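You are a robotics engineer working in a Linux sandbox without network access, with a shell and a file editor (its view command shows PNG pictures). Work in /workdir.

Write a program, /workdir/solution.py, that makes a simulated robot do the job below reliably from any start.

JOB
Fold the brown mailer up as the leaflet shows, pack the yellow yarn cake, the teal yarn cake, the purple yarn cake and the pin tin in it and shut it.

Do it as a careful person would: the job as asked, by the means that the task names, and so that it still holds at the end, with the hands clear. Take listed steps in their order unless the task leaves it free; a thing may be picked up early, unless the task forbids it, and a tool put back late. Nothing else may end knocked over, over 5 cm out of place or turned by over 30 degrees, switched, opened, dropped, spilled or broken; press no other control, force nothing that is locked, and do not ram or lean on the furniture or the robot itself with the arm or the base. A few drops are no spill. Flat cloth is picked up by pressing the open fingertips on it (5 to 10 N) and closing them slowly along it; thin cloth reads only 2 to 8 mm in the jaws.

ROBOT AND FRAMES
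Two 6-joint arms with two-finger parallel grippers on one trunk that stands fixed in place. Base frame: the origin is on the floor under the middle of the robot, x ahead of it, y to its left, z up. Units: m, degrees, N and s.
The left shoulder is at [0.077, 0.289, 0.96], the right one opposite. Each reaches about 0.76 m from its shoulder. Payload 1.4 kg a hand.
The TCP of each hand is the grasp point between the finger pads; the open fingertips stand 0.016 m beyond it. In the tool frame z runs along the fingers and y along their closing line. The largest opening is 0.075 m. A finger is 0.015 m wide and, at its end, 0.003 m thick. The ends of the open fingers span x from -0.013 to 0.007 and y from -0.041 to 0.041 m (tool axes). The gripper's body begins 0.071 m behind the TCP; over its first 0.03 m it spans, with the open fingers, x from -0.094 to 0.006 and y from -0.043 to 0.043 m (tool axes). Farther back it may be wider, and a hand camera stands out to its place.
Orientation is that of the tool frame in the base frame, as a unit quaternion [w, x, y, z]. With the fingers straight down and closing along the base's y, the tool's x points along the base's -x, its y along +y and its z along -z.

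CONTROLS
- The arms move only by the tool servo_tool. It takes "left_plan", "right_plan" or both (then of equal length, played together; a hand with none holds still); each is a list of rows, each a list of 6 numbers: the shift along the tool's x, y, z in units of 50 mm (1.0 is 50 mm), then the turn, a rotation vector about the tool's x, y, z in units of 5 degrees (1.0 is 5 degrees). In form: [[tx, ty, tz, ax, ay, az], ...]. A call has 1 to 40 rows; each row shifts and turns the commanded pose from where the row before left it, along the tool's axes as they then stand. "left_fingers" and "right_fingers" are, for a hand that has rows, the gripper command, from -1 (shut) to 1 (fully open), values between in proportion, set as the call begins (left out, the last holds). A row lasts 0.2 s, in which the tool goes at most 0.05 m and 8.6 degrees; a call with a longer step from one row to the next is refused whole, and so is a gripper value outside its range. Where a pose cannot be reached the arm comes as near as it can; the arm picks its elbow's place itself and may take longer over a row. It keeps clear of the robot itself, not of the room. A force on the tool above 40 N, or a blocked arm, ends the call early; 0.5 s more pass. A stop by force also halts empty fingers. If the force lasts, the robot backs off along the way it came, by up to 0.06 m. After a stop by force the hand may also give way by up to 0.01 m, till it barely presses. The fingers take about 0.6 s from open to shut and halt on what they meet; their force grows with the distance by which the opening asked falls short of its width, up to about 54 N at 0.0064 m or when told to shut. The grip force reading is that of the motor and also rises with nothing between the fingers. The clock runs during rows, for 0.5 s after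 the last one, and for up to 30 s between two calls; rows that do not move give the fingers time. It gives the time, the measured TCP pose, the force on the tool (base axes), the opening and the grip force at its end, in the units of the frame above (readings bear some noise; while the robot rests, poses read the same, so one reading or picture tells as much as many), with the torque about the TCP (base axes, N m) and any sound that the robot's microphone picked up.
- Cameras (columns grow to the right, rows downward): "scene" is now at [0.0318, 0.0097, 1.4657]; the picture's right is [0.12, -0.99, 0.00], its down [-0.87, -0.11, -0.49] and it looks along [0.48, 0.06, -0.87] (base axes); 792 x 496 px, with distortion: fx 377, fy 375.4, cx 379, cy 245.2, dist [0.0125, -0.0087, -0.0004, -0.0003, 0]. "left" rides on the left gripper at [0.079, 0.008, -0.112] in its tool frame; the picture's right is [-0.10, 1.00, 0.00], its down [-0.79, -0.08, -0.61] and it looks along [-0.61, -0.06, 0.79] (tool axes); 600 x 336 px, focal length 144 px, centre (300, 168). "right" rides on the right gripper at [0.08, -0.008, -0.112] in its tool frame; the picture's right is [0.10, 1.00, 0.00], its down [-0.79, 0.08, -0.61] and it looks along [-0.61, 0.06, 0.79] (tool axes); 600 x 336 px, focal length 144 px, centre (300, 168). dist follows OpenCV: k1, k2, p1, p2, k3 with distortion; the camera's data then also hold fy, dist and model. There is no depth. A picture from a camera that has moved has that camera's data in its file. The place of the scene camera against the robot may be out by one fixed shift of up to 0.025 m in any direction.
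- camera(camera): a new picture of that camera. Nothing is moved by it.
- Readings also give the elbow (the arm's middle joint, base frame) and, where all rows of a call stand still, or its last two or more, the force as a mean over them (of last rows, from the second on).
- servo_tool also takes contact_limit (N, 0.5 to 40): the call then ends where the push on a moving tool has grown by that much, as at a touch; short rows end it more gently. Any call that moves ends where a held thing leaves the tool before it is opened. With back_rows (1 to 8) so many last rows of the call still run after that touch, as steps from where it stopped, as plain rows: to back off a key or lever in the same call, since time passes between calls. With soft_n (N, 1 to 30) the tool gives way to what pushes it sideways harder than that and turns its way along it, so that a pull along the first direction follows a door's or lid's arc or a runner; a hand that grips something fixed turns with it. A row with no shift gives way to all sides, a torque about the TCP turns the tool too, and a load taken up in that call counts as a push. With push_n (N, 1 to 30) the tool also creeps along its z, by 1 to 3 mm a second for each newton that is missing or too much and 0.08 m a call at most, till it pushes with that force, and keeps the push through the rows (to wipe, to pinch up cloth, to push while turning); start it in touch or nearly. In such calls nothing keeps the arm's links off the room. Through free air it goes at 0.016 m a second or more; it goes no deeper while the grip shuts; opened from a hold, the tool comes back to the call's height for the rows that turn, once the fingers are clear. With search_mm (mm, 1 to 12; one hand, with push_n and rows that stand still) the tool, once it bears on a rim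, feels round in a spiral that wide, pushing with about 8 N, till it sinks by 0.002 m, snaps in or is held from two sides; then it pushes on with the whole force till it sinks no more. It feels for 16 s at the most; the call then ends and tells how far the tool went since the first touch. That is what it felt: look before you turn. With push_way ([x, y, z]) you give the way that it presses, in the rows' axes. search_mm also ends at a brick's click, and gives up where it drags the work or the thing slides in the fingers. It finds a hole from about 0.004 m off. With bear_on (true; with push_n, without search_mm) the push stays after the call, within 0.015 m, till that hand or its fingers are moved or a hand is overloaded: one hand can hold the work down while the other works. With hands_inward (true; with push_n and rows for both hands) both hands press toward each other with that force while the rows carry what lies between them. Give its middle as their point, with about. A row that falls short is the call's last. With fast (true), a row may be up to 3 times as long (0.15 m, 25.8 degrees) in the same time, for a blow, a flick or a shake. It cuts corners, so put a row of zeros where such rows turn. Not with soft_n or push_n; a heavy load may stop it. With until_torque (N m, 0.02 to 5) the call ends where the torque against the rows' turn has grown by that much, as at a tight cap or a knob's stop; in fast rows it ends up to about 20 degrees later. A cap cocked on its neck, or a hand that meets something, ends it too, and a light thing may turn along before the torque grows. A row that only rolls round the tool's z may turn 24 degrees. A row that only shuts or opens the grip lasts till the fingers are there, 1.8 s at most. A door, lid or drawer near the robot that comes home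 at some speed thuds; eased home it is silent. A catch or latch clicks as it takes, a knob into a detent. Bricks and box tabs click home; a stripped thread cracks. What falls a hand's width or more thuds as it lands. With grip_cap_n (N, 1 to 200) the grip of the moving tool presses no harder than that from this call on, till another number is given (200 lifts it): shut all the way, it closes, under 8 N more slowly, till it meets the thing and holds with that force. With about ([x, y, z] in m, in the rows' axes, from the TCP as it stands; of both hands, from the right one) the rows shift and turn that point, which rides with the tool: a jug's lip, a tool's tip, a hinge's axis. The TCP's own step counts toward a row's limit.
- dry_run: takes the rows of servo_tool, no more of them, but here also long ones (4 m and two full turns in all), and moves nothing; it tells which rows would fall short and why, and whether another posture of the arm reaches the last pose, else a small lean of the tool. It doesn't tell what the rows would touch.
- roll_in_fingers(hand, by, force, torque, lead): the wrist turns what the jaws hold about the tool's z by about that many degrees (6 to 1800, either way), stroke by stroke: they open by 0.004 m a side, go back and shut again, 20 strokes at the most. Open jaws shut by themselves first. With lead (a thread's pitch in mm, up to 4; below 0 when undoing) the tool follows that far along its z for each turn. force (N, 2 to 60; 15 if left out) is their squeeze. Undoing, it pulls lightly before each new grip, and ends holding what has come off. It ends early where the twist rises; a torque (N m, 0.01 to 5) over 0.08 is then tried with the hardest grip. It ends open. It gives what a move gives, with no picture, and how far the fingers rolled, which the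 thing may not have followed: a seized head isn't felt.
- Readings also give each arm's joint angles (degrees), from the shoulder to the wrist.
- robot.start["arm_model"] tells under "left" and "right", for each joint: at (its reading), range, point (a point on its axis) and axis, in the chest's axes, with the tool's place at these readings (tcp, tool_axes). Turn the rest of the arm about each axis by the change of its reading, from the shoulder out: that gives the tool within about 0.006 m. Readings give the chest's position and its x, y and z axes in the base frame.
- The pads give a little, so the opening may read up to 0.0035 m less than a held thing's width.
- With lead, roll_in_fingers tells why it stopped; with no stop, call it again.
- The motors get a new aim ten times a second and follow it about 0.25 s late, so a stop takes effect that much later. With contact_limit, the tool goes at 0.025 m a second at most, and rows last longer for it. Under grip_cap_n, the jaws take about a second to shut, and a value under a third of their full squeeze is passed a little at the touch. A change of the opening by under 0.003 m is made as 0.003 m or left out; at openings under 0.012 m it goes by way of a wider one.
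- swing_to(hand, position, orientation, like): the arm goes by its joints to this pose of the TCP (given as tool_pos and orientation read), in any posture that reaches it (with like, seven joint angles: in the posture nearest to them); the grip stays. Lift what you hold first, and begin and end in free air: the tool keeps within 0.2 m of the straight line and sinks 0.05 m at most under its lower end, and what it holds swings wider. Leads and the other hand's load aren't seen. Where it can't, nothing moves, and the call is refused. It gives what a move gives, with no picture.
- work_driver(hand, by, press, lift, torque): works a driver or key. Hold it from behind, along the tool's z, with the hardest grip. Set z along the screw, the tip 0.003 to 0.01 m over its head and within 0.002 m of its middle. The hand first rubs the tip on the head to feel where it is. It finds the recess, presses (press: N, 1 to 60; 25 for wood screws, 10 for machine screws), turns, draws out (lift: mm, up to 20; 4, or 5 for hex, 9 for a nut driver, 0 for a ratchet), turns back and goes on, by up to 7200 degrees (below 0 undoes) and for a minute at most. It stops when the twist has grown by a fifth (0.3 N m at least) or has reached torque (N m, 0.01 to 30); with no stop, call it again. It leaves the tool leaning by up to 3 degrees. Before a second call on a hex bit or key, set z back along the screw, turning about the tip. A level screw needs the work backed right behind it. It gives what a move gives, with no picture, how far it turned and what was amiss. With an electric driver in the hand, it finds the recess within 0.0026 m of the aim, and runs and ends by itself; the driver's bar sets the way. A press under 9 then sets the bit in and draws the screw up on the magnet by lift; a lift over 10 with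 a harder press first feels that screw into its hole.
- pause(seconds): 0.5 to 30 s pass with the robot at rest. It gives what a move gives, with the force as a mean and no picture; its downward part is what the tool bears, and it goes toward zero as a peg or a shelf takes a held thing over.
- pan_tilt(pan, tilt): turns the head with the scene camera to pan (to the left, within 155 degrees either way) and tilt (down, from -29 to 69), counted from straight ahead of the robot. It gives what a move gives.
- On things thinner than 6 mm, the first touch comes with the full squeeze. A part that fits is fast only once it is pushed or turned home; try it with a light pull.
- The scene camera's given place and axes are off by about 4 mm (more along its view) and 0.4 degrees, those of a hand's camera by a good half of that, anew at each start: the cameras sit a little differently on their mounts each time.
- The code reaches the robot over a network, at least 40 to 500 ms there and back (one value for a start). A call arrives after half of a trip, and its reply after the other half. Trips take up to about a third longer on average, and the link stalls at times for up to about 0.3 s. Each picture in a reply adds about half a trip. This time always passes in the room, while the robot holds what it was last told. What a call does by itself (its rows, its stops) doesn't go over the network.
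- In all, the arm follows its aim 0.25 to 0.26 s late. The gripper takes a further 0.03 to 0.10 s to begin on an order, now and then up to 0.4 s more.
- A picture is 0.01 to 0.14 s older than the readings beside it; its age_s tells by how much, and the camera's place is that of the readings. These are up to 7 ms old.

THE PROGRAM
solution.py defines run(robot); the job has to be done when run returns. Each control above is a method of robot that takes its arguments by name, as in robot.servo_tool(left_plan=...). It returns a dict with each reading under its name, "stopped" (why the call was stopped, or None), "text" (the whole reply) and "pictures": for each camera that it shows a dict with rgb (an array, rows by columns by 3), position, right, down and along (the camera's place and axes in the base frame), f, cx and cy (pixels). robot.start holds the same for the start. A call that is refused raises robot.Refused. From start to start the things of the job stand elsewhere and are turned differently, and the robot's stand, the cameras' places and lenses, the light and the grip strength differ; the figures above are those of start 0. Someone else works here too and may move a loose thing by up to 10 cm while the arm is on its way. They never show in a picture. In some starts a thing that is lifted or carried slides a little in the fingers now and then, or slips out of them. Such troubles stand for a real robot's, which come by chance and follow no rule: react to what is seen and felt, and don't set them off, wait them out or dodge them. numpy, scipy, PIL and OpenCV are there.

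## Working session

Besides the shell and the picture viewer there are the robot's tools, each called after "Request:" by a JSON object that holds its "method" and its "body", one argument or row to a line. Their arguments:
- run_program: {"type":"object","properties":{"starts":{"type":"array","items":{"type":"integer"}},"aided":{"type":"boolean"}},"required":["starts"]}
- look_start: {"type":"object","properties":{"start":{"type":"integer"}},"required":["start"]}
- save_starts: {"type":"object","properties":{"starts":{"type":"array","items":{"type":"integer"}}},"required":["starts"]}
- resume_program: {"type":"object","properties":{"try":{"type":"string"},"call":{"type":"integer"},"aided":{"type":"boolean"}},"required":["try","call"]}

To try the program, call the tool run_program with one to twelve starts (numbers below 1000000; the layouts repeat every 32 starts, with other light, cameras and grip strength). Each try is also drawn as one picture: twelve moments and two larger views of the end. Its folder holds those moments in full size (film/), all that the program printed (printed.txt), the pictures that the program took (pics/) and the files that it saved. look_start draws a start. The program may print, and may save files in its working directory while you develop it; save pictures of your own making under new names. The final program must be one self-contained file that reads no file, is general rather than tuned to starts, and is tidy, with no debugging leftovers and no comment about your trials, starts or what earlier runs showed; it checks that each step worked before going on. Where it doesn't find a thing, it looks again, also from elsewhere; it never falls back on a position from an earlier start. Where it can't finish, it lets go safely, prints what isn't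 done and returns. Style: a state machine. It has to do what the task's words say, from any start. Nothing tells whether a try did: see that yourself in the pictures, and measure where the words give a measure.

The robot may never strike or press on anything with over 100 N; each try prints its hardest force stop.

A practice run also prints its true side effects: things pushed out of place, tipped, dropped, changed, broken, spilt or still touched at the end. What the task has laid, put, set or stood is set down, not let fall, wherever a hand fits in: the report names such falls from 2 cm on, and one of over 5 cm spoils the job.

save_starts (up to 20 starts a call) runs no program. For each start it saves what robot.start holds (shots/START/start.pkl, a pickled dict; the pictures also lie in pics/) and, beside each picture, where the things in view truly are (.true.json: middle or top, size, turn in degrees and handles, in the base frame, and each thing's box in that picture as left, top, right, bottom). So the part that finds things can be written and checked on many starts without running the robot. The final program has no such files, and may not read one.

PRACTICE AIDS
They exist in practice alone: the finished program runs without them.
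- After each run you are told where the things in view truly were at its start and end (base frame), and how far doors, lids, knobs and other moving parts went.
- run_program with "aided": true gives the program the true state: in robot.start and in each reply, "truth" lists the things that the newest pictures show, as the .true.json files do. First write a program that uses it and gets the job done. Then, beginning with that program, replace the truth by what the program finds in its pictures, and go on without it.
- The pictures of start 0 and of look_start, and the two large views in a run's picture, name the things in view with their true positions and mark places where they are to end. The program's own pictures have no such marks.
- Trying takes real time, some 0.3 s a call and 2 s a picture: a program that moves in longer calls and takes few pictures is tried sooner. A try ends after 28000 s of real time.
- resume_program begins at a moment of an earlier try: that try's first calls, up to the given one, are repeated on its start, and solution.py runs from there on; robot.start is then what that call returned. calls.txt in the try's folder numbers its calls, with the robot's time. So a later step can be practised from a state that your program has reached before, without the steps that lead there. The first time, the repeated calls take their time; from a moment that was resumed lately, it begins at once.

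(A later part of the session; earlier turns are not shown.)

```bash
cd /workdir && cat src/b_vision.py; ls runs/122_start159/pics | tail -22 | tr '\n' ' '; grep -n camera runs/122_start159/calls.txt | tail -22 | tr '\n' ' '
```

```text
# ---------------------------------------------------------------- pictures

class View:
    """A picture with its camera's lens, and the camera's place as the robot reads it."""

    def __init__(self, name, data):
        self.name = name
        self.rgb = np.asarray(data["rgb"], np.float32)
        self.height, self.width = self.rgb.shape[:2]
        self.focal = vec(data["f"], data.get("fy", data["f"]))
        self.centre = vec(data["cx"], data["cy"])
        self.dist = np.array(data.get("dist", np.zeros(5)), float)
        left, _, right = np.linalg.svd(np.array([data["right"], data["down"], data["along"]]).T)
        self.read_pose = np.array(data["position"]) * 1000, left @ right

    def project(self, points, pose):
        local = (points - pose[0]) @ pose[1]
        depth = np.maximum(local[..., 2], 1.0)
        x, y = local[..., 0] / depth, local[..., 1] / depth
        if self.dist.any():
            k1, k2, p1, p2, k3 = self.dist
            r2 = np.minimum(x * x + y * y, 2.5)
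            gain = 1 + r2 * (k1 + r2 * (k2 + r2 * k3))
            x, y = (x * gain + 2 * p1 * x * y + p2 * (r2 + 2 * x * x),
                    y * gain + p1 * (r2 + 2 * y * y) + 2 * p2 * x * y)
        return np.stack([x, y], -1) * self.focal + self.centre

    def inside(self, pixels, margin=4):
        return np.all((pixels > margin) & (pixels < vec(self.width, self.height) - 1 - margin), axis=-1)


def sample(image, pixels):
    """The image's values at these (fractional) pixels."""
    flat = pixels.reshape(-1, 2).astype(np.float32)
    grid = np.concatenate([flat, np.zeros((256 - len(flat) % 256, 2), np.float32)]).reshape(-1, 256, 2)
    values = cv2.remap(image, grid[..., 0], grid[..., 1], cv2.INTER_LINEAR, borderMode=cv2.BORDER_REPLICATE)
    return values.reshape(-1, *image.shape[2:])[:len(flat)].reshape(*pixels.shape[:-1], *image.shape[2:])


def warmth(rgb):
    return np.log((rgb[..., 0] + 4) / (rgb[..., 2] + 4))


def edge_samples(spacing=5.0):
    """Points along the panels' edges, in pairs (lower and upper face), with panel numbers and directions."""
    panel, points, ways = [], [], []
    for number, (_, _, _, outline) in enumerate(PANELS.values()):
        for a, b in zip(outline, np.roll(outline, -1, 0)):
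            length = np.linalg.norm(b - a)
            count = round(length / spacing) if length > 7 else 0
            for i in range(count):
                for z in (0, CARD):
                    panel.append(number)
                    points.append((*(a + (b - a) * (i + 0.5) / count), z))
                    ways.append((*(b - a) / length, 0))
    return np.array(panel), np.array(points), np.array(ways)


EDGE_PANEL, EDGE_POINTS, EDGE_WAYS = edge_samples()


def folded(frames, panel, points):
    turns = np.array([frames[name][0] for name in PANELS])
    shifts = np.array([frames[name][1] for name in PANELS])
    return np.einsum("nij,nj->ni", turns[panel], points) + shifts[panel]


def clip_near(points, pose, near=10.0):
    """The part of a polygon that lies in front of the camera."""
    depth = (points - pose[0]) @ pose[1][:, 2] - near
    if depth.min() >= 0:
        return points
    kept = []
    for a, b, da, db in zip(points, np.roll(points, -1, 0), depth, np.roll(depth, -1)):
        if da >= 0:
            kept.append(a)
        if (da >= 0) != (db >= 0):
            kept.append(a + (b - a) * da / (da - db))
    return np.array(kept)


def draw_mailer(view, pose, frames, zoom):
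    mask = np.zeros((view.height * zoom, view.width * zoom), np.uint8)
    for name, (frame, shift) in frames.items():
        outline = PANELS[name][3]
        low, high = (np.c_[outline, np.full(len(outline), z)] @ frame.T + shift for z in (0, CARD))
        sides = [np.array([low[i - 1], low[i], high[i], high[i - 1]]) for i in range(len(outline))]
        for face in [low, high] + sides:
            face = clip_near(face, pose)
            if len(face):
                pixels = (view.project(face, pose) + 0.5) * zoom - 0.5
                cv2.fillPoly(mask, [np.round(pixels * 8).astype(np.int32)], 1, shift=3)
    return mask


def silhouette(view, pose, frames, zoom=3):
    """Numbers of the edge samples on the mailer's outline in this view, their pixels and outward normals."""
    mask = draw_mailer(view, pose, frames, zoom)
    points = folded(frames, EDGE_PANEL, EDGE_POINTS)
    pixels = view.project(points, pose)
    along = view.project(folded(frames, EDGE_PANEL, EDGE_POINTS + 0.1 * EDGE_WAYS), pose) - pixels
    normals = along[:, ::-1] * (1, -1) / (np.linalg.norm(along, axis=1)[:, None] + 1e-12)

    def covered(reach):
        return sample(mask, (pixels + reach * normals + 0.5) * zoom - 0.5) > 0

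    ahead, behind = (~(covered(0.8 * s) | covered(1.5 * s) | covered(3 * s)) & covered(-2 * s) for s in (1, -1))
    normals[behind] *= -1
    keep = (ahead | behind) & view.inside(pixels) & ((points - pose[0]) @ pose[1][:, 2] > 20)
    both = keep[::2] & keep[1::2]
    upper_out = np.sum((pixels[1::2] - pixels[::2]) * normals[::2], axis=1) > 0
    keep[::2] &= ~(both & upper_out)
    keep[1::2] &= ~(both & ~upper_out)
    return np.nonzero(keep)[0], pixels[keep], normals[keep]


def find_edges(view, pixels, normals, reach):
    """How far along each normal, within its reach, brown card gives way to a paler ground, and where it does so at all."""
    steps = np.arange(-np.ceil(reach.max()) - 3, np.ceil(reach.max()) + 3.01, 0.5)
    line = pixels[:, None] + steps[None, :, None] * normals[:, None]
    across = (normals[:, ::-1] * (-1, 1))[:, None]
    colour = sum(sample(view.rgb, line + k * across) for k in (-1, 0, 1)) / 3
    inner = (colour[:, :-12] + colour[:, 1:-11] + colour[:, 2:-10]) / 3
    outer = (colour[:, 12:] + colour[:, 11:-1] + colour[:, 10:-2]) / 3
    steps, blue = steps[6:-6], colour[..., 2]
    likely = (warmth(inner) - warmth(outer) > 0.2) & (outer[..., 2] > 1.15 * inner[..., 2]) & (inner.sum(-1) > 60)
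    rise = (blue[:, 7:-5] + blue[:, 8:-4] - blue[:, 5:-7] - blue[:, 4:-8]) / (outer[..., 2] + 1)
    away = np.abs(steps) / reach[:, None]
    score = np.where(likely & (away <= 1), rise, 0) * np.exp(-0.5 * away ** 2)
    best, rows = score.argmax(1), np.arange(len(pixels))
    found = (score[rows, best] > 0.15) & (best > 0) & (best < len(steps) - 1)
    best = np.clip(best, 1, len(steps) - 2)
    a, b, c = rise[rows, best - 1], rise[rows, best], rise[rows, best + 1]
    return steps[best] + 0.5 * np.clip(0.5 * (a - c) / np.minimum(a - 2 * b + c, -1e-6), -1, 1), found


# ---------------------------------------------------------------- what the robot believes

def state_layout():
    """Where each unknown sits in the state vector, and its spread at the outset."""
    arm = [1.2, 1.2, 1.2, 2.5, 1.8, 2.0] + [10, 6, 5] + [0.8] * 3 + [1.8] * 3
    lens = [2.2] * 3 + [0.3] * 3
    blocks = [("left", arm), ("right", arm), ("left camera", lens), ("right camera", lens),
              ("scene camera", [13] * 3 + [0.4] * 3), ("box", [100, 100, 30]), ("table", [1]),
              ("creases", [0.01] * len(CREASES)), ("jitter", [0.5] * 3 + [0.1] * 3)]
    where, spread = {}, []
    for name, values in blocks:
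        where[name] = np.arange(len(spread), len(spread) + len(values))
        spread += values
    return where, np.array(spread, float)


WHERE, SPREAD = state_layout()


class Belief:
    """A Kalman filter over the arms' and cameras' errors, the mailer's place and its creases' angles."""

    def __init__(self):
        self.state = np.zeros(len(SPREAD))
        self.state[WHERE["table"]] = 720
        self.cover = np.diag(SPREAD ** 2)

    def __getitem__(self, name):
        return self.state[WHERE[name]]

    def reset(self, index, value, spread):
        self.cover[index, :] = self.cover[:, index] = 0
        self.cover[index, index] = np.square(spread)
        self.state[index] = value

    def copy(self):
        other = Belief()
        other.state, other.cover = self.state.copy(), self.cover.copy()
        return other

    def expect(self, angles, spread):
        for name, angle in angles.items():
            self.reset(WHERE["creases"][CREASES.index(name)], angle, spread)

    def angles(self, state=None):
        return dict(zip(CREASES, (self.state if state is None else state)[WHERE["creases"]]))

    def box(self, state=None):
        state = self.state if state is None else state
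        x, y, yaw = state[WHERE["box"]]
        return vec(x, y, state[WHERE["table"]][0]), rz(yaw)

    def camera(self, view, state=None):
        """The camera's true pose in the base frame."""
        state = self.state if state is None else state
        lens = state[WHERE[view.name + " camera"]]
        place, axes = view.read_pose
        if view.name in HANDS:
            read_place, read_axes = view.read_tool
            at, frame = chain(view.name, view.joints, state[WHERE[view.name]])[:2]
            place = at + frame @ (read_axes.T @ (place - read_place) + lens[:3])
            axes = frame @ turn(lens[3:]) @ read_axes.T @ axes
        else:
            place, axes = place + lens[:3], turn(lens[3:]) @ axes
        jitter = state[WHERE["jitter"]]
        return place + jitter[:3], turn(jitter[3:]) @ axes

    def camera_on_box(self, view, state=None):
        (place, axes), (origin, frame) = self.camera(view, state), self.box(state)
        return frame.T @ (place - origin), frame.T @ axes

    def pixels(self, view, index, state):
        points = folded(panel_frames(self.angles(state)), EDGE_PANEL[index], EDGE_POINTS[index])
        return view.project(points, self.camera_on_box(view, state))

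    def slopes(self, view, index, normals, state, unknowns):
        """How far each of these edge samples moves along its normal for a step of each unknown (pixels)."""
        pixels, slope = self.pixels(view, index, state), np.zeros((len(index), len(state)))
        for i in np.concatenate([WHERE[name] for name in unknowns]):
            moved = self.pixels(view, index, state + 0.01 * np.eye(len(state))[i]) - pixels
            slope[:, i] = np.sum(moved * normals, axis=1) / 0.01
        return slope

    def outline(self, view, state):
        return silhouette(view, self.camera_on_box(view, state), panel_frames(self.angles(state)))

    def update(self, view, gauge=True, noise=0.6):
        """Fit the mailer's outline in the view, and with gauge the camera too; gives the share that was found."""
        unknowns = ["box", "creases", "jitter"] + gauge * ["table", view.name + " camera", *{view.name} & set(HANDS)]
        self.reset(WHERE["jitter"], 0, SPREAD[WHERE["jitter"]] * (1 if view.name in HANDS else 0.1))
        state, certainty = self.state.copy(), np.linalg.inv(self.cover)
        for width in (1, 0.75, 0.5, 0.25, 0, 0):
            index, pixels, normals = self.outline(view, state)
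            if len(index) < 10:
                return 0.0
            slope = self.slopes(view, index, normals, state, unknowns)
            reach = 2.5 * np.clip(1.6 * np.sqrt(np.sum(slope @ self.cover * slope, axis=1)), 3.2, 12) ** width
            offsets, found = find_edges(view, pixels, normals, reach)
            if found.sum() < 10:
                return 0.0
            index, targets, normals = index[found], (pixels + offsets[:, None] * normals)[found], normals[found]
            miss, slope, scale = -offsets[found], slope[found], reach[found] / 4
            for _ in range(4):
                weight = 1 / (1 + (miss / scale) ** 2) / np.maximum(noise, scale) ** 2
                total = (slope.T * weight) @ slope + certainty
                state = state - np.linalg.solve(total, slope.T @ (weight * miss) + certainty @ (state - self.state))
                miss = np.sum((self.pixels(view, index, state) - targets) * normals, axis=1)
        share = np.sum(np.abs(miss) < 1.2) / len(found)
        if share > 0.25:
            self.state, self.cover = state, np.linalg.inv(total)
        return share
411_scene.json 411_scene.png 412_scene.json 412_scene.png 426_scene.json 426_scene.png 434_scene.json 434_scene.png 464_scene.json 464_scene.png 465_scene.json 465_scene.png 477_scene.json 477_scene.png 485_scene.json 485_scene.png 515_scene.json 515_scene.png 516_scene.json 516_scene.png 524_scene.json 524_scene.png 271:271 593.5 s camera 289:289 649.2 s camera 290:290 649.9 s camera 305:305 677.2 s camera 311:311 689.5 s camera 329:329 745.7 s camera 330:330 746.2 s camera 338:338 760.0 s camera 351:351 794.0 s camera 352:352 794.7 s camera 358:358 807.0 s camera 371:371 842.0 s camera 372:372 842.6 s camera 386:386 869.4 s camera 394:394 882.4 s camera 423:423 955.9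 s camera 424:424 957.1 s camera 436:436 980.9 s camera 444:444 993.9 s camera 473:473 1067.2 s camera 474:474 1068.2 s camera 482:482 1084.6 s camera 
```

```bash
cd /workdir; wc -l src/*.py; cat src/f_fold.py
```

```text
  177 src/a_base.py
  249 src/b_vision.py
  149 src/b_worlds.py
  195 src/c_motion.py
  103 src/d_hands.py
  133 src/d_looks.py
  369 src/e_table.py
  322 src/f_fold.py
   32 src/g_pack.py
  142 src/h_lid.py
   71 src/i_run.py
 1942 total


# ---------------------------------------------------------------- folding the tray

STOP = 140  # a crease that is held here for some seconds springs back to about square
STIFF = {"front": 3.1, "back": 3.1, "lid": 2.8, "tuck": 2.6, "ear": 0.8, "wing": 1.1}  # N mm for a degree


def spring(stiffness, angle, rest=0):
    """The torque (N mm) with which a crease resists at this angle: it yields beyond some ten degrees."""
    return stiffness * max(0, min(angle - rest, 0.42 * angle + 6))


def bend(angles, name, angle, x, y, axes, rest=0, extra=0, opening=0, finger=None):
    """The aim at which a fingertip, on the outside of a panel at (x, y), holds its crease at this angle."""
    frame, shift = panel_frames({**angles, name: angle})[name]
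    _, point, axis, _ = PANELS[name]
    radius = np.linalg.norm(np.cross(vec(x, y, CARD / 2) - point, axis))
    force = spring(STIFF[name.split()[-1]], angle, rest) / radius + extra
    return *touching(frame @ vec(x, y, 0) + shift, -frame[:, 2], axes, opening, finger), force * frame[:, 2]


def check_crease(rig, name, least, *guesses):
    """Look how far a crease stays folded; it has to be at least so far."""
    angle = look(rig, *({name: guess} for guess in guesses))[name]
    if angle < least:
        raise Failure(f"the {name} stands at {angle:.0f} degrees only")


def look_held(rig, held):
    """Find the mailer while a hand holds these creases at these angles; they spring back afterwards."""
    shape = dict(rig.shape)
    look(rig, held, spread=2)
    rig.shape = shape


def pry(rig, hand, crease, length, axes, tilt):
    """Raise a flap a little: one finger presses on it next to its crease, the other bears on its edge and levers it up.

    Tells whether the edge stayed in the fingers to the end.
    """
    outward, span, wide, press = sided(hand, 0, 1, 0), length - 5, length + 8, 18
    level, corner = -132 / length, UP * (CARD / 2 + 6.5 * abs(axes[2, 0]))
    closing = axes[:, 1] * np.sign(axes[:, 1] @ outward)

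    def aim(height, angle, down=0, share=0):
        lever = rx(SIDE[hand] * angle)
        arm = lever @ (corner + outward * 5 + closing * span / 2)
        torque = np.cross(arm, down * UP) * share
        return crease + UP * (CARD / 2 + height) + arm, lever @ axes, np.r_[-down * UP, torque]

    work(rig, hand, aim(35, level), wide, step=30, grip_cap_n=200)
    work(rig, hand, aim(6, level), step=8)
    rig.settle([hand], 1, 3)
    work(rig, hand, [aim(0, level, 4), aim(0, level, 7), aim(0, level, press, 0.4)], step=3, least=2)
    work(rig, hand, aim(0, level, press, 0.4), span - 1, hold=3)
    work(rig, hand, aim(0, level + 2, press, 1), least=3, hold=0)
    work(rig, hand, aim(0, tilt, press, 1), step=8, hold=15)
    held = rig.reading[hand + "_finger_force"] > 3
    work(rig, hand, aim(3, tilt), wide, least=4)
    lift_off(rig, hand)
    park(rig, hand)
    return held


def pry_flap(rig, hand, flap, rest):
    """Lift a flap's edge off the table till it rests at about this angle, so that a finger gets under it later."""
    name, lean = f"{hand} {flap}", np.interp(SIDE[hand] * rig.belief["box"][1], (-100, -30), (20, 0))
    crease, length, lean, tilt = {"wing": ((168, 87.2), 43.8, 30, 32), "inner": ((0, 158.1), 50.4, lean, 42)}[flap]
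    if rig.shape.get(name, 0) > rest - 5:
        return
    if pry(rig, hand, sided(hand, *crease, 0), length, stance(hand, lean), tilt):
        look(rig, {name: rest}, spread=2.5)
    else:
        check_crease(rig, name, rest - 5, 5, 25, 55)


SCOOP = stance("right", 62, 75, -15)


def scoop_lid(rig):
    """Run the right hand's lower finger along the table, under the lifted wing and on under the lid."""
    def under(x, y, z):
        return touching(vec(x, y, z), UP, SCOOP, 72, -UP)

    work(rig, "right", under(150, -165, 40), 72, step=30)
    work(rig, "right", under(150, -143, 0.5), step=10)
    work(rig, "right", [under(150, -110, 0.5), (*under(148, -64, 1.5), vec(0, 1.5, 0))], step=6)


def lift_front(rig):
    """Pin the front wall flat and tilt all the rest of the blank up by its lid, which bends the crease between them."""
    def tilted(angle, y=-64):
        hinge = PANELS["front"][1]
        point = hinge + ry(-angle) @ (on_panel({"back": angle / 3, "lid": angle / 10}, "lid", 146, y, 0) - hinge)
        normal = ry(-1.43 * angle) @ UP
        return *touching(point, -normal, ry(-min(0.7 * angle, 40)) @ SCOOP, 72, -UP), 0.6 * normal

    hold_down(rig, "left", -78, 40, stance("left", 25, 75, 90))
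    scoop_lid(rig)
    work(rig, "right", [tilted(angle) for angle in (10, 25, 40, 55)], step=10, hold=15)
    work(rig, "right", [tilted(angle)[:2] for angle in (40, 25, 8)] + [tilted(4, -165)[:2]], step=12)
    lift_off(rig, "right")
    lift_off(rig, "left")
    park(rig, *HANDS)
    check_crease(rig, "front", 15, 25, 0)


def raise_back(rig):
    """Scoop the lid up by its wing, which raises the back wall, and then crease that wall from behind."""
    hand = "right"

    def lifted(angle, radius, y=64):
        return bend({}, "back", angle, 54 + radius, -y, ry(-min(0.5 * angle, 40)) @ SCOOP, opening=72, finger=-UP)

    def pushed(angle, radius=46, y=68, toward=90, extra=0):
        return bend({}, "back", angle, 54 + radius, -y, stance(hand, 52, toward, toward - 90), 50, extra)

    rest = rig.belief.angles()["back"]
    hold_down(rig, "left", -25, 30, stance("left", 42, 0, 90))
    if rest < 30:
        scoop_lid(rig)
        rising = (10, 92), (25, 85), (40, 78), (57, 70), (75, 65), (90, 62), (105, 62)
        work(rig, hand, [lifted(*stage) for stage in rising], step=8, hold=10)
        work(rig, hand, [lifted(75, 65), lifted(50, 70)[:2], lifted(35, 80)[:2], lifted(35, 80, 150)[:2]], step=12)
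    else:
        work(rig, hand, above(pushed(6, 95, 190, 80), 50), 0, step=30)
    work(rig, hand, pushed(6, 95, 160, 80), 0, step=12)
    work(rig, hand, [pushed(6, 95, toward=80), pushed(30, 65), pushed(55, 52)] +
         [pushed(angle) for angle in (75, 90, 105, 120, STOP)], step=10)
    work(rig, hand, pushed(STOP, extra=3), least=3, hold=30)
    work(rig, hand, [pushed(120), pushed(100)[:2], pushed(65)[:2], pushed(55, 60, 170)[:2]], step=12)
    lift_off(rig, hand)
    lift_off(rig, "left")
    park(rig, *HANDS)
    check_crease(rig, "back", 62, 75, 50, 25, 0)


def raise_front(rig):
    """Get one of the open fingers behind the front wall's lifted edge and press the wall over to its stop."""
    hand, opening, slant, rest = "right", 50, 14, rig.belief.angles()["front"]

    def pushed(angle, extra=0):
        axes = ry(-slant) @ stance(hand, 45, 90, 90)
        corner = on_panel({"front": angle}, "front", -106.5, -38, 0) - ry(max(angle - 90, -slant)) @ UP * 11
        force = (spring(STIFF["front"], angle, rest) / 45 + extra) * ry(angle) @ UP
        return corner - 6.5 * axes[:, 0] + ry(-slant)[:, 0] * opening / 2, axes, force

    place, axes, _ = pushed(max(rest - 8, 15))
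    outside = place - vec(12, 0, 0), axes
    work(rig, hand, above(outside, 50), opening, step=30)
    hold_down(rig, "left", 10, 25, stance("left", 45, 90, 90))
    work(rig, hand, outside, step=10)
    follow(rig, hand, [pushed(angle) for angle in np.linspace(max(rest - 8, 15), STOP, 10)])
    work(rig, hand, pushed(STOP, extra=7), least=3, hold=50)
    work(rig, hand, [pushed(120), pushed(100)[:2], pushed(66)[:2]], step=12)
    lift_off(rig, hand)
    lift_off(rig, "left")
    park(rig, *HANDS)
    check_crease(rig, "front", 62, 80, 50, 25)
    rig.shape["front"] = 76  # seen edge-on from the head, it shows no more than that it has passed the check


def hold_front(rig, hand):
    """Pinch the front wall and press it on the table: that holds the mailer and keeps the wall upright."""
    grip = front_grip(hand, rig.belief.angles()["front"])
    pinch(rig, hand, above(grip, 55), grip, 28, 20)
    work(rig, hand, (*front_grip(hand, 87), -8 * UP), least=3)
    look_held(rig, {"front": 87})


EAR_STANCES = {"front": (vec(38, 55, 90), vec(48, 100, 90)), "back": (vec(22, 62, -83), vec(31, 60, -74))}
EAR_APPROACHES = {"front": [(-10, 36, 38)], "back": [(12, 40, 40), (12, 32, 6), (8, 8, 2)]}
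EAR_PATH = ((-26, 18), (0, 18), (30, 18), (60, 18), (90, 18), (112, 18), (STOP, 17), (115, 16), (95, 16), (62, 16))


def push_flap(rig, hand, approach, aims, seconds, closely=False):
    """Fold a small flap over with the shut fingertips and hold it there for some seconds.

    The approach counts from the first aim; the last three aims let the flap spring back.
    """
    way = [(aims[0][0] + sided(hand, *offset), aims[0][1]) for offset in approach]
    work(rig, hand, way[0], 0, step=25, hold=1)
    work(rig, hand, way[1:] + aims[:1], step=12, hold=0)
    for stretch in aims[1:-3] if closely else [aims[1:-3]]:
        work(rig, hand, stretch, step=8, hold=0)
        if closely:
            rig.settle([hand], 3, 3)
    rig.reading = rig.robot.pause(seconds=seconds)
    work(rig, hand, aims[-3:], step=8)
    lift_off(rig, hand)


def fold_ears(rig, hand):
    """Fold both ears of one side in while the other hand holds the front wall."""
    hold_front(rig, OTHER[hand])
    for wall, way in (("back", 1), ("front", -1)):
        first, last = EAR_STANCES[wall]
        aims = [bend(rig.belief.angles(), f"{hand} {wall} ear", angle, way * (54 + height),
                     SIDE[hand] * np.interp(angle, (100, STOP), (129, 133)),
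                     stance(hand, *first + (last - first) * np.clip(angle / 90, 0, 1)),
                     rest=0 if i < 7 else 80, extra=wall == "front" and angle == STOP)
                for i, (angle, height) in enumerate(EAR_PATH)]
        push_flap(rig, hand, EAR_APPROACHES[wall], aims, 5)
    park(rig, hand)
    let_go(rig, OTHER[hand])
    rig.shape.update({"back": min(rig.shape["back"], 72), hand + " front ear": 90})
    check_crease(rig, hand + " back ear", 60, 82, 40, 0)


def rolled(hand, outer, roll):
    """The creases of a side: the outer wall's, and the two at its top, which share the roll."""
    rim = np.interp(roll, (25, 90), (0, 35))
    return {hand + " outer": outer, hand + " rim": rim, hand + " inner": roll - rim}


def side_aim(hand, outer, roll, radius, tilt, lean, opening, finger, force=0.8):
    """The aim at which one fingertip holds the side so far rolled up, bearing on its inner wall."""
    frame, shift = panel_frames(rolled(hand, outer, roll))[hand + " inner"]
    axes = rx(-SIDE[hand] * tilt) @ stance(hand, lean)
    place = frame @ sided(hand, 0, 158.1 + radius, 0) + shift
    return *touching(place, -frame[:, 2], axes, opening, sided(hand, 0, finger, 0)), force * frame[:, 2]


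def raise_side(rig, hand, most):
    """Scoop a side up until its outer wall stands; it sinks back about half way."""
    def under(y, z):
        return touching(sided(hand, 0, y, z), UP, rx(-SIDE[hand] * 62) @ stance(hand, 18), 60, -UP)

    rising = (10, 22, 18), (25, 28, 18), (45, 36, 20), (68, 46, 24), (most, 56, 28)
    hold_front(rig, OTHER[hand])
    work(rig, hand, under(228, 40), 60, step=30)
    work(rig, hand, under(222, 1.5), step=10)
    work(rig, hand, under(190, 1.5), step=6)
    work(rig, hand, [side_aim(hand, outer, roll, 30, 62, lean, 60, 1) for outer, roll, lean in rising], step=8, hold=20)
    work(rig, hand, [side_aim(hand, outer, roll, 30, 62, 28, 60, 1, 0) for outer, roll in ((68, 46), (50, 38), (30, 30))],
         step=10)
    lift_off(rig, hand)
    park(rig, hand)
    let_go(rig, OTHER[hand])
    rig.shape[hand + " inner"] = 20
    check_crease(rig, hand + " outer", 32, 47, 20, 0)


def ear_grip(hand, back, ear=90):
    """The pose in which the fingers pinch a folded back ear."""
    name = hand + " back ear"
    frame, shift = panel_frames({"back": back, name: ear})[name]
    square = panel_frames({"back": 90, name: 90})[name][0]
    return frame @ sided(hand, 84, 123, CARD / 2) + shift, frame @ square.T @ stance(hand, 48)


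def hold_back_ear(rig, hand):
    """Pinch a back ear, which lets the hand hold the mailer down and draw the back wall upright."""
    angles = rig.belief.angles()
    grip = ear_grip(hand, angles["back"], angles[hand + " back ear"])
    pinch(rig, hand, above(grip, 60), grip, 30, 20)
    work(rig, hand, (*ear_grip(hand, 78), -7 * UP), least=3)
    look_held(rig, {"back": 78, hand + " back ear": 90})


def hold_side(rig, hand):
    """Pinch a finished side wall and press it on the table."""
    grip = sided(hand, -7, 94.8, 41), stance(hand, 57)
    pinch(rig, hand, (grip[0] + vec(-8, 0, 80), grip[1]), grip, 30, 15, 10)
    work(rig, hand, (*grip, -7 * UP), least=3)
    look(rig)


ROLL = [  # the outer wall's angle, the roll, the hand's tilt and lean, its opening
    [(40, 24, 50, 36, 48), (57, 24, 48, 38, 48), (75, 28, 42, 40, 48), (88, 45, 36, 42, 48), (89, 70, 30, 42, 48),
     (90, 92, 22, 42, 48), (90, 108, 15, 42, 48)],
    [(90, 130, 8, 42, 40)], [(90, 148, 3, 42, 31)]]
TWISTS = (10, 1000), (17, 1500), (24, 1800), (32, 2000)  # the pinch's turn, and its torque (N mm)


def twist_aim(hand, twist, down, torque):
    """The aim of a pinch on the doubled side wall that is turned inwards by this angle.

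    The outer pad bears on the wall's top while the inner fingertip drags the inner wall down.
    """
    sine, cosine, thick = np.sin(twist * RAD), np.cos(twist * RAD), 9.8
    axes = rx(SIDE[hand] * twist) @ stance(hand, 38)
    depth = (22 + thick * sine) / cosine
    opening = thick * cosine + depth * sine
    place = sided(hand, 0, 99.7 - thick, 57.6 - depth) + sided(hand, 0, cosine, sine) * opening / 2
    return place, axes, vec(0, 0, -down, SIDE[hand] * torque, 0, 0)


def roll_side(rig, hand, first):
    """Roll an inner wall over the ears, pinch the doubled wall and twist it till the tabs click into the floor.

    A second grip and twist then drives them all the way in.
    """
    holder, clicks = OTHER[hand], rig.clicks
    (hold_back_ear if first else hold_side)(rig, holder)
    start = side_aim(hand, 25, 24, 37, 50, 36, 48, -1)[:2]
    work(rig, hand, above(start, 60), 48, step=30)
    work(rig, hand, start, step=15)
    for stage in ROLL:
        work(rig, hand, [side_aim(hand, outer, roll, 37, tilt, lean, opening, -1, 2 if 40 < roll < 120 else 1)
                         for outer, roll, tilt, lean, opening in stage], stage[-1][4], step=8, hold=3)
        if first and stage is ROLL[0]:
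            work(rig, holder, (*ear_grip(holder, 89), -7 * UP), least=3)
    for grip in range(3):
        if grip > 1 and rig.clicks > clicks:
            break
        work(rig, hand, twist_aim(hand, 5, 2, 0), 22, least=4, hold=3, grip_cap_n=200)
        work(rig, hand, twist_aim(hand, 5, 6, 400), 0, hold=8)
        if not grip:
            let_go(rig, holder)
        work(rig, hand, [twist_aim(hand, twist, 12, torque) for twist, torque in TWISTS], least=3, hold=8 if grip else 25)
        work(rig, hand, twist_aim(hand, 26, 6, 600), 0, least=4, hold=3, grip_cap_n=15)
        work(rig, hand, twist_aim(hand, 10, 2, 0), 0, least=4, hold=1)
    work(rig, hand, twist_aim(hand, 5, 0, 0), 34, least=3, hold=1, grip_cap_n=200)
    lift_off(rig, hand)
    park(rig, hand)
    square = {"front", "back", *(f"{hand} {name}" for name in ("front ear", "back ear", "outer", "rim", "inner"))}
    angles = look(rig, dict.fromkeys(square - rig.locked, 90), rolled(hand, 60, 100), rolled(hand, 48, 24), spread=6)
    if rig.clicks == clicks or angles[hand + " outer"] < 78:
        raise Failure(f"the tabs of the {hand} wall did not click into the floor")
    rig.locked |= square
```

```bash
cd /workdir; cat src/a_base.py src/b_vision.py
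```

```text
"""Fold the brown mailer as its leaflet shows, pack three yarn cakes and the pin tin, shut it.

Lengths are in millimetres and angles in degrees unless a name says otherwise.  The box frame
has its origin on the table under the middle of the mailer's floor, x towards the lid, y to the left.
"""
import itertools
import re

import cv2
import numpy as np
from scipy.spatial.transform import Rotation

HANDS = ("left", "right")
SIDE = {"left": 1, "right": -1}
OTHER = {"left": "right", "right": "left"}
RAD = np.pi / 180
UP = np.array([0.0, 0.0, 1.0])
DOWN = np.diag([-1.0, 1.0, -1.0])


class Failure(Exception):
    """A step did not work and could not be made good."""


# ---------------------------------------------------------------- geometry

def vec(*values):
    return np.array(values, float)


def unit(v):
    return np.asarray(v, float) / np.linalg.norm(v)


def turn(rotvec):
    """Rotation matrix of a rotation vector in degrees."""
    return cv2.Rodrigues(np.asarray(rotvec, float) * RAD)[0]


def rotvec(matrix):
    return Rotation.from_matrix(matrix).as_rotvec() / RAD


def rx(angle):
    return turn((angle, 0, 0))


def ry(angle):
    return turn((0, angle, 0))


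def rz(angle):
    return turn((0, 0, angle))


def wrap(angle):
    return (angle + 180) % 360 - 180


def blend(a, b, share):
    """The pose that lies this share of the way from pose a to pose b."""
    return a[0] + (b[0] - a[0]) * share, a[1] @ turn(rotvec(a[1].T @ b[1]) * share)


# ---------------------------------------------------------------- arm kinematics

JOINT_POINTS = vec((60, 300, 960), (80, 300, 960), (80, 300, 1224), (325, 300, 1284),
                   (399, 300, 1323.5), (434.3, 300, 1284), (565.3, 300, 1240))
JOINT_ZERO = vec(0, 0, 90, 0, 90, 0)
JOINT_LOW = vec(-145, -85, 30, -84, 8, -114)
JOINT_HIGH = vec(170, 115, 172, 84, 172, 114)
JOINT_AXES = {s: vec((0, 0, -s), (0, 1, 0), (0, 1, 0), (0, 1, 0), (0, 0, s), (-s, 0, 0)) for s in (1, -1)}
LINK_WAYS = np.array([unit(JOINT_POINTS[j + 1] - JOINT_POINTS[j]) for j in (1, 2, 3)])
EXACT_ARM = np.zeros(15)
TIP = vec(0, 0, 16)  # the end of the shut fingers in the tool frame


def chain(hand, joints, errors=EXACT_ARM):
    """Tool place, tool axes, joint places and joint axes.

    errors holds the joints' offsets (6), the mount's shift and turn (6) and the links' stretch (3).
    """
    points = JOINT_POINTS.copy()
    points[2:5] += np.cumsum(LINK_WAYS * errors[12:15, None], axis=0)
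    points[5:] += points[4] - JOINT_POINTS[4]
    points[:, 1] *= SIDE[hand]
    axes = JOINT_AXES[SIDE[hand]]
    angles = joints + errors[:6] - JOINT_ZERO
    frame = turn(errors[9:12])
    shift = points[0] - frame @ points[0] + errors[6:9]
    places, ways = np.empty((6, 3)), np.empty((6, 3))
    for j in range(6):
        places[j], ways[j] = frame @ points[j] + shift, frame @ axes[j]
        frame = frame @ turn(axes[j] * angles[j])
        shift = places[j] - frame @ points[j]
    return frame @ points[6] + shift, frame @ vec((0, 0, 1), (0, 1, 0), (-1, 0, 0)), places, ways


def jacobian(point, places, ways):
    """Shift (mm) and turn (degrees) of a point on the tool for a degree of each joint."""
    return np.vstack([np.cross(ways, point - places).T * RAD, ways.T])


def solve_arm(hand, pose, seed=None, errors=EXACT_ARM):
    """Joint angles for a pose of the fingertips, and by how much they miss it (the place counts most)."""
    place, axes = pose
    if seed is None:
        bearing = np.arctan2(SIDE[hand] * place[1] - 300, place[0] - 60) / RAD
        seed = vec(-bearing, 45, 90, 45, 90, 0)
    joints, weight = seed.copy(), vec(1, 1, 1, 0.7, 0.7, 0.7)
    for _ in range(40):
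        at, frame, places, ways = chain(hand, joints, errors)
        at = at + frame @ TIP
        miss = np.r_[place - at, rotvec(axes @ frame.T)] * weight
        slope = jacobian(at, places, ways) * weight[:, None]
        pull = slope.T @ miss
        slope[:, ((joints <= JOINT_LOW) & (pull < 0)) | ((joints >= JOINT_HIGH) & (pull > 0))] = 0
        step = np.linalg.solve(slope.T @ slope + (0.002 + 0.02 * np.linalg.norm(miss)) * np.eye(6), slope.T @ miss)
        if np.abs(step).max() < 0.003:
            break
        joints = np.clip(joints + step * min(1, 12 / np.abs(step).max()), JOINT_LOW, JOINT_HIGH)
    return joints, np.linalg.norm(miss)


# ---------------------------------------------------------------- the mailer

CARD = 3.0


def build_panels():
    """Each panel of the flat blank: its parent, its crease (point and axis) and its outline."""
    def whole(half):
        return half + [(x, -y) for x, y in half[::-1]]

    table = {
        "floor": (None, (0, 0), (0, 1), whole([(-54, 98.2), (54, 98.2)])),
        "front": ("floor", (-54, 0), (0, 1),
                  whole([(-97.5, 2), (-100, 7.5), (-106.5, 10.5), (-106.5, 95), (-54, 95)])),
        "back": ("floor", (54, 0), (0, -1), whole([(54, 95), (107, 95)])),
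        "lid": ("back", (107, 0), (0, -1), whole([(107, 87.2), (211.5, 87.2)])),
        "tuck": ("lid", (211.5, 0), (0, -1), whole([(211.5, 82), (238, 82), (248, 79.3), (255.3, 72), (258, 62)])),
    }
    ear = [(57, 95), (57, 140), (61, 144), (90, 144), (102.5, 122), (105, 95)]
    tabbed = [(51.5, 158.1), (48.5, 208.5), (38, 208.5), (37, 212), (19, 212), (18, 208.5)]
    wing = [(109, 87.2), (111, 97), (120, 109), (135, 122), (155, 131), (191, 131), (205, 87.2)]
    for hand, s in SIDE.items():
        for name, parent, crease, outline in (
                ("outer", "floor", 98.2, [(-54, 98.2), (-54, 151.3), (54, 151.3), (54, 98.2)]),
                ("rim", hand + " outer", 151.3, [(-51.5, 151.3), (-51.5, 158.1), (51.5, 158.1), (51.5, 151.3)]),
                ("inner", hand + " rim", 158.1, tabbed + [(-x, y) for x, y in tabbed[::-1]]),
                ("front ear", "front", 95, [(-x, y) for x, y in ear]),
                ("back ear", "back", 95, ear),
                ("wing", "lid", 87.2, wing)):
            table[f"{hand} {name}"] = (parent, (0, s * crease), (s, 0), [(x, s * y) for x, y in outline])
    return {name: (parent, vec(*point, CARD / 2), vec(*axis, 0), vec(*outline))
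            for name, (parent, point, axis, outline) in table.items()}


PANELS = build_panels()
CREASES = [name for name in PANELS if name != "floor"]


def panel_frames(angles):
    """For each panel, the turn and shift that take it from the flat blank to its folded place."""
    frames = {"floor": (np.eye(3), np.zeros(3))}
    for name in CREASES:
        parent, point, axis, _ = PANELS[name]
        frame, shift = frames[parent]
        fold = frame @ turn(axis * angles.get(name, 0))
        frames[name] = fold, shift + frame @ point - fold @ point
    return frames


def on_panel(angles, name, x, y, z=CARD / 2):
    """Where a point of the flat blank lies in the box frame when the creases stand at these angles."""
    frame, shift = panel_frames(angles)[name]
    return frame @ vec(x, y, z) + shift


# ---------------------------------------------------------------- pictures

class View:
    """A picture with its camera's lens, and the camera's place as the robot reads it."""

    def __init__(self, name, data):
        self.name = name
        self.rgb = np.asarray(data["rgb"], np.float32)
        self.height, self.width = self.rgb.shape[:2]
        self.focal = vec(data["f"], data.get("fy", data["f"]))
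        self.centre = vec(data["cx"], data["cy"])
        self.dist = np.array(data.get("dist", np.zeros(5)), float)
        left, _, right = np.linalg.svd(np.array([data["right"], data["down"], data["along"]]).T)
        self.read_pose = np.array(data["position"]) * 1000, left @ right

    def project(self, points, pose):
        local = (points - pose[0]) @ pose[1]
        depth = np.maximum(local[..., 2], 1.0)
        x, y = local[..., 0] / depth, local[..., 1] / depth
        if self.dist.any():
            k1, k2, p1, p2, k3 = self.dist
            r2 = np.minimum(x * x + y * y, 2.5)
            gain = 1 + r2 * (k1 + r2 * (k2 + r2 * k3))
            x, y = (x * gain + 2 * p1 * x * y + p2 * (r2 + 2 * x * x),
                    y * gain + p1 * (r2 + 2 * y * y) + 2 * p2 * x * y)
        return np.stack([x, y], -1) * self.focal + self.centre

    def inside(self, pixels, margin=4):
        return np.all((pixels > margin) & (pixels < vec(self.width, self.height) - 1 - margin), axis=-1)


def sample(image, pixels):
    """The image's values at these (fractional) pixels."""
    flat = pixels.reshape(-1, 2).astype(np.float32)
    grid = np.concatenate([flat, np.zeros((256 - len(flat) % 256, 2), np.float32)]).reshape(-1, 256, 2)
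    values = cv2.remap(image, grid[..., 0], grid[..., 1], cv2.INTER_LINEAR, borderMode=cv2.BORDER_REPLICATE)
    return values.reshape(-1, *image.shape[2:])[:len(flat)].reshape(*pixels.shape[:-1], *image.shape[2:])


def warmth(rgb):
    return np.log((rgb[..., 0] + 4) / (rgb[..., 2] + 4))


def edge_samples(spacing=5.0):
    """Points along the panels' edges, in pairs (lower and upper face), with panel numbers and directions."""
    panel, points, ways = [], [], []
    for number, (_, _, _, outline) in enumerate(PANELS.values()):
        for a, b in zip(outline, np.roll(outline, -1, 0)):
            length = np.linalg.norm(b - a)
            count = round(length / spacing) if length > 7 else 0
            for i in range(count):
                for z in (0, CARD):
                    panel.append(number)
                    points.append((*(a + (b - a) * (i + 0.5) / count), z))
                    ways.append((*(b - a) / length, 0))
    return np.array(panel), np.array(points), np.array(ways)


EDGE_PANEL, EDGE_POINTS, EDGE_WAYS = edge_samples()


def folded(frames, panel, points):
    turns = np.array([frames[name][0] for name in PANELS])
    shifts = np.array([frames[name][1] for name in PANELS])
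    return np.einsum("nij,nj->ni", turns[panel], points) + shifts[panel]


def clip_near(points, pose, near=10.0):
    """The part of a polygon that lies in front of the camera."""
    depth = (points - pose[0]) @ pose[1][:, 2] - near
    if depth.min() >= 0:
        return points
    kept = []
    for a, b, da, db in zip(points, np.roll(points, -1, 0), depth, np.roll(depth, -1)):
        if da >= 0:
            kept.append(a)
        if (da >= 0) != (db >= 0):
            kept.append(a + (b - a) * da / (da - db))
    return np.array(kept)


def draw_mailer(view, pose, frames, zoom):
    mask = np.zeros((view.height * zoom, view.width * zoom), np.uint8)
    for name, (frame, shift) in frames.items():
        outline = PANELS[name][3]
        low, high = (np.c_[outline, np.full(len(outline), z)] @ frame.T + shift for z in (0, CARD))
        sides = [np.array([low[i - 1], low[i], high[i], high[i - 1]]) for i in range(len(outline))]
        for face in [low, high] + sides:
            face = clip_near(face, pose)
            if len(face):
                pixels = (view.project(face, pose) + 0.5) * zoom - 0.5
                cv2.fillPoly(mask, [np.round(pixels * 8).astype(np.int32)], 1, shift=3)
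    return mask


def silhouette(view, pose, frames, zoom=3):
    """Numbers of the edge samples on the mailer's outline in this view, their pixels and outward normals."""
    mask = draw_mailer(view, pose, frames, zoom)
    points = folded(frames, EDGE_PANEL, EDGE_POINTS)
    pixels = view.project(points, pose)
    along = view.project(folded(frames, EDGE_PANEL, EDGE_POINTS + 0.1 * EDGE_WAYS), pose) - pixels
    normals = along[:, ::-1] * (1, -1) / (np.linalg.norm(along, axis=1)[:, None] + 1e-12)

    def covered(reach):
        return sample(mask, (pixels + reach * normals + 0.5) * zoom - 0.5) > 0

    ahead, behind = (~(covered(0.8 * s) | covered(1.5 * s) | covered(3 * s)) & covered(-2 * s) for s in (1, -1))
    normals[behind] *= -1
    keep = (ahead | behind) & view.inside(pixels) & ((points - pose[0]) @ pose[1][:, 2] > 20)
    both = keep[::2] & keep[1::2]
    upper_out = np.sum((pixels[1::2] - pixels[::2]) * normals[::2], axis=1) > 0
    keep[::2] &= ~(both & upper_out)
    keep[1::2] &= ~(both & ~upper_out)
    return np.nonzero(keep)[0], pixels[keep], normals[keep]


def find_edges(view, pixels, normals, reach):
    """How far along each normal, within its reach, brown card gives way to a paler ground, and where it does so at all."""
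    steps = np.arange(-np.ceil(reach.max()) - 3, np.ceil(reach.max()) + 3.01, 0.5)
    line = pixels[:, None] + steps[None, :, None] * normals[:, None]
    across = (normals[:, ::-1] * (-1, 1))[:, None]
    colour = sum(sample(view.rgb, line + k * across) for k in (-1, 0, 1)) / 3
    inner = (colour[:, :-12] + colour[:, 1:-11] + colour[:, 2:-10]) / 3
    outer = (colour[:, 12:] + colour[:, 11:-1] + colour[:, 10:-2]) / 3
    steps, blue = steps[6:-6], colour[..., 2]
    likely = (warmth(inner) - warmth(outer) > 0.2) & (outer[..., 2] > 1.15 * inner[..., 2]) & (inner.sum(-1) > 60)
    rise = (blue[:, 7:-5] + blue[:, 8:-4] - blue[:, 5:-7] - blue[:, 4:-8]) / (outer[..., 2] + 1)
    away = np.abs(steps) / reach[:, None]
    score = np.where(likely & (away <= 1), rise, 0) * np.exp(-0.5 * away ** 2)
    best, rows = score.argmax(1), np.arange(len(pixels))
    found = (score[rows, best] > 0.15) & (best > 0) & (best < len(steps) - 1)
    best = np.clip(best, 1, len(steps) - 2)
    a, b, c = rise[rows, best - 1], rise[rows, best], rise[rows, best + 1]
    return steps[best] + 0.5 * np.clip(0.5 * (a - c) / np.minimum(a - 2 * b + c, -1e-6), -1, 1), found


# ---------------------------------------------------------------- what the robot believes

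def state_layout():
    """Where each unknown sits in the state vector, and its spread at the outset."""
    arm = [1.2, 1.2, 1.2, 2.5, 1.8, 2.0] + [10, 6, 5] + [0.8] * 3 + [1.8] * 3
    lens = [2.2] * 3 + [0.3] * 3
    blocks = [("left", arm), ("right", arm), ("left camera", lens), ("right camera", lens),
              ("scene camera", [13] * 3 + [0.4] * 3), ("box", [100, 100, 30]), ("table", [1]),
              ("creases", [0.01] * len(CREASES)), ("jitter", [0.5] * 3 + [0.1] * 3)]
    where, spread = {}, []
    for name, values in blocks:
        where[name] = np.arange(len(spread), len(spread) + len(values))
        spread += values
    return where, np.array(spread, float)


WHERE, SPREAD = state_layout()


class Belief:
    """A Kalman filter over the arms' and cameras' errors, the mailer's place and its creases' angles."""

    def __init__(self):
        self.state = np.zeros(len(SPREAD))
        self.state[WHERE["table"]] = 720
        self.cover = np.diag(SPREAD ** 2)

    def __getitem__(self, name):
        return self.state[WHERE[name]]

    def reset(self, index, value, spread):
        self.cover[index, :] = self.cover[:, index] = 0
        self.cover[index, index] = np.square(spread)
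        self.state[index] = value

    def copy(self):
        other = Belief()
        other.state, other.cover = self.state.copy(), self.cover.copy()
        return other

    def expect(self, angles, spread):
        for name, angle in angles.items():
            self.reset(WHERE["creases"][CREASES.index(name)], angle, spread)

    def angles(self, state=None):
        return dict(zip(CREASES, (self.state if state is None else state)[WHERE["creases"]]))

    def box(self, state=None):
        state = self.state if state is None else state
        x, y, yaw = state[WHERE["box"]]
        return vec(x, y, state[WHERE["table"]][0]), rz(yaw)

    def camera(self, view, state=None):
        """The camera's true pose in the base frame."""
        state = self.state if state is None else state
        lens = state[WHERE[view.name + " camera"]]
        place, axes = view.read_pose
        if view.name in HANDS:
            read_place, read_axes = view.read_tool
            at, frame = chain(view.name, view.joints, state[WHERE[view.name]])[:2]
            place = at + frame @ (read_axes.T @ (place - read_place) + lens[:3])
            axes = frame @ turn(lens[3:]) @ read_axes.T @ axes
        else:
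            place, axes = place + lens[:3], turn(lens[3:]) @ axes
        jitter = state[WHERE["jitter"]]
        return place + jitter[:3], turn(jitter[3:]) @ axes

    def camera_on_box(self, view, state=None):
        (place, axes), (origin, frame) = self.camera(view, state), self.box(state)
        return frame.T @ (place - origin), frame.T @ axes

    def pixels(self, view, index, state):
        points = folded(panel_frames(self.angles(state)), EDGE_PANEL[index], EDGE_POINTS[index])
        return view.project(points, self.camera_on_box(view, state))

    def slopes(self, view, index, normals, state, unknowns):
        """How far each of these edge samples moves along its normal for a step of each unknown (pixels)."""
        pixels, slope = self.pixels(view, index, state), np.zeros((len(index), len(state)))
        for i in np.concatenate([WHERE[name] for name in unknowns]):
            moved = self.pixels(view, index, state + 0.01 * np.eye(len(state))[i]) - pixels
            slope[:, i] = np.sum(moved * normals, axis=1) / 0.01
        return slope

    def outline(self, view, state):
        return silhouette(view, self.camera_on_box(view, state), panel_frames(self.angles(state)))

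    def update(self, view, gauge=True, noise=0.6):
        """Fit the mailer's outline in the view, and with gauge the camera too; gives the share that was found."""
        unknowns = ["box", "creases", "jitter"] + gauge * ["table", view.name + " camera", *{view.name} & set(HANDS)]
        self.reset(WHERE["jitter"], 0, SPREAD[WHERE["jitter"]] * (1 if view.name in HANDS else 0.1))
        state, certainty = self.state.copy(), np.linalg.inv(self.cover)
        for width in (1, 0.75, 0.5, 0.25, 0, 0):
            index, pixels, normals = self.outline(view, state)
            if len(index) < 10:
                return 0.0
            slope = self.slopes(view, index, normals, state, unknowns)
            reach = 2.5 * np.clip(1.6 * np.sqrt(np.sum(slope @ self.cover * slope, axis=1)), 3.2, 12) ** width
            offsets, found = find_edges(view, pixels, normals, reach)
            if found.sum() < 10:
                return 0.0
            index, targets, normals = index[found], (pixels + offsets[:, None] * normals)[found], normals[found]
            miss, slope, scale = -offsets[found], slope[found], reach[found] / 4
            for _ in range(4):
                weight = 1 / (1 + (miss / scale) ** 2) / np.maximum(noise, scale) ** 2
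                total = (slope.T * weight) @ slope + certainty
                state = state - np.linalg.solve(total, slope.T @ (weight * miss) + certainty @ (state - self.state))
                miss = np.sum((self.pixels(view, index, state) - targets) * normals, axis=1)
        share = np.sum(np.abs(miss) < 1.2) / len(found)
        if share > 0.25:
            self.state, self.cover = state, np.linalg.inv(total)
        return share
```

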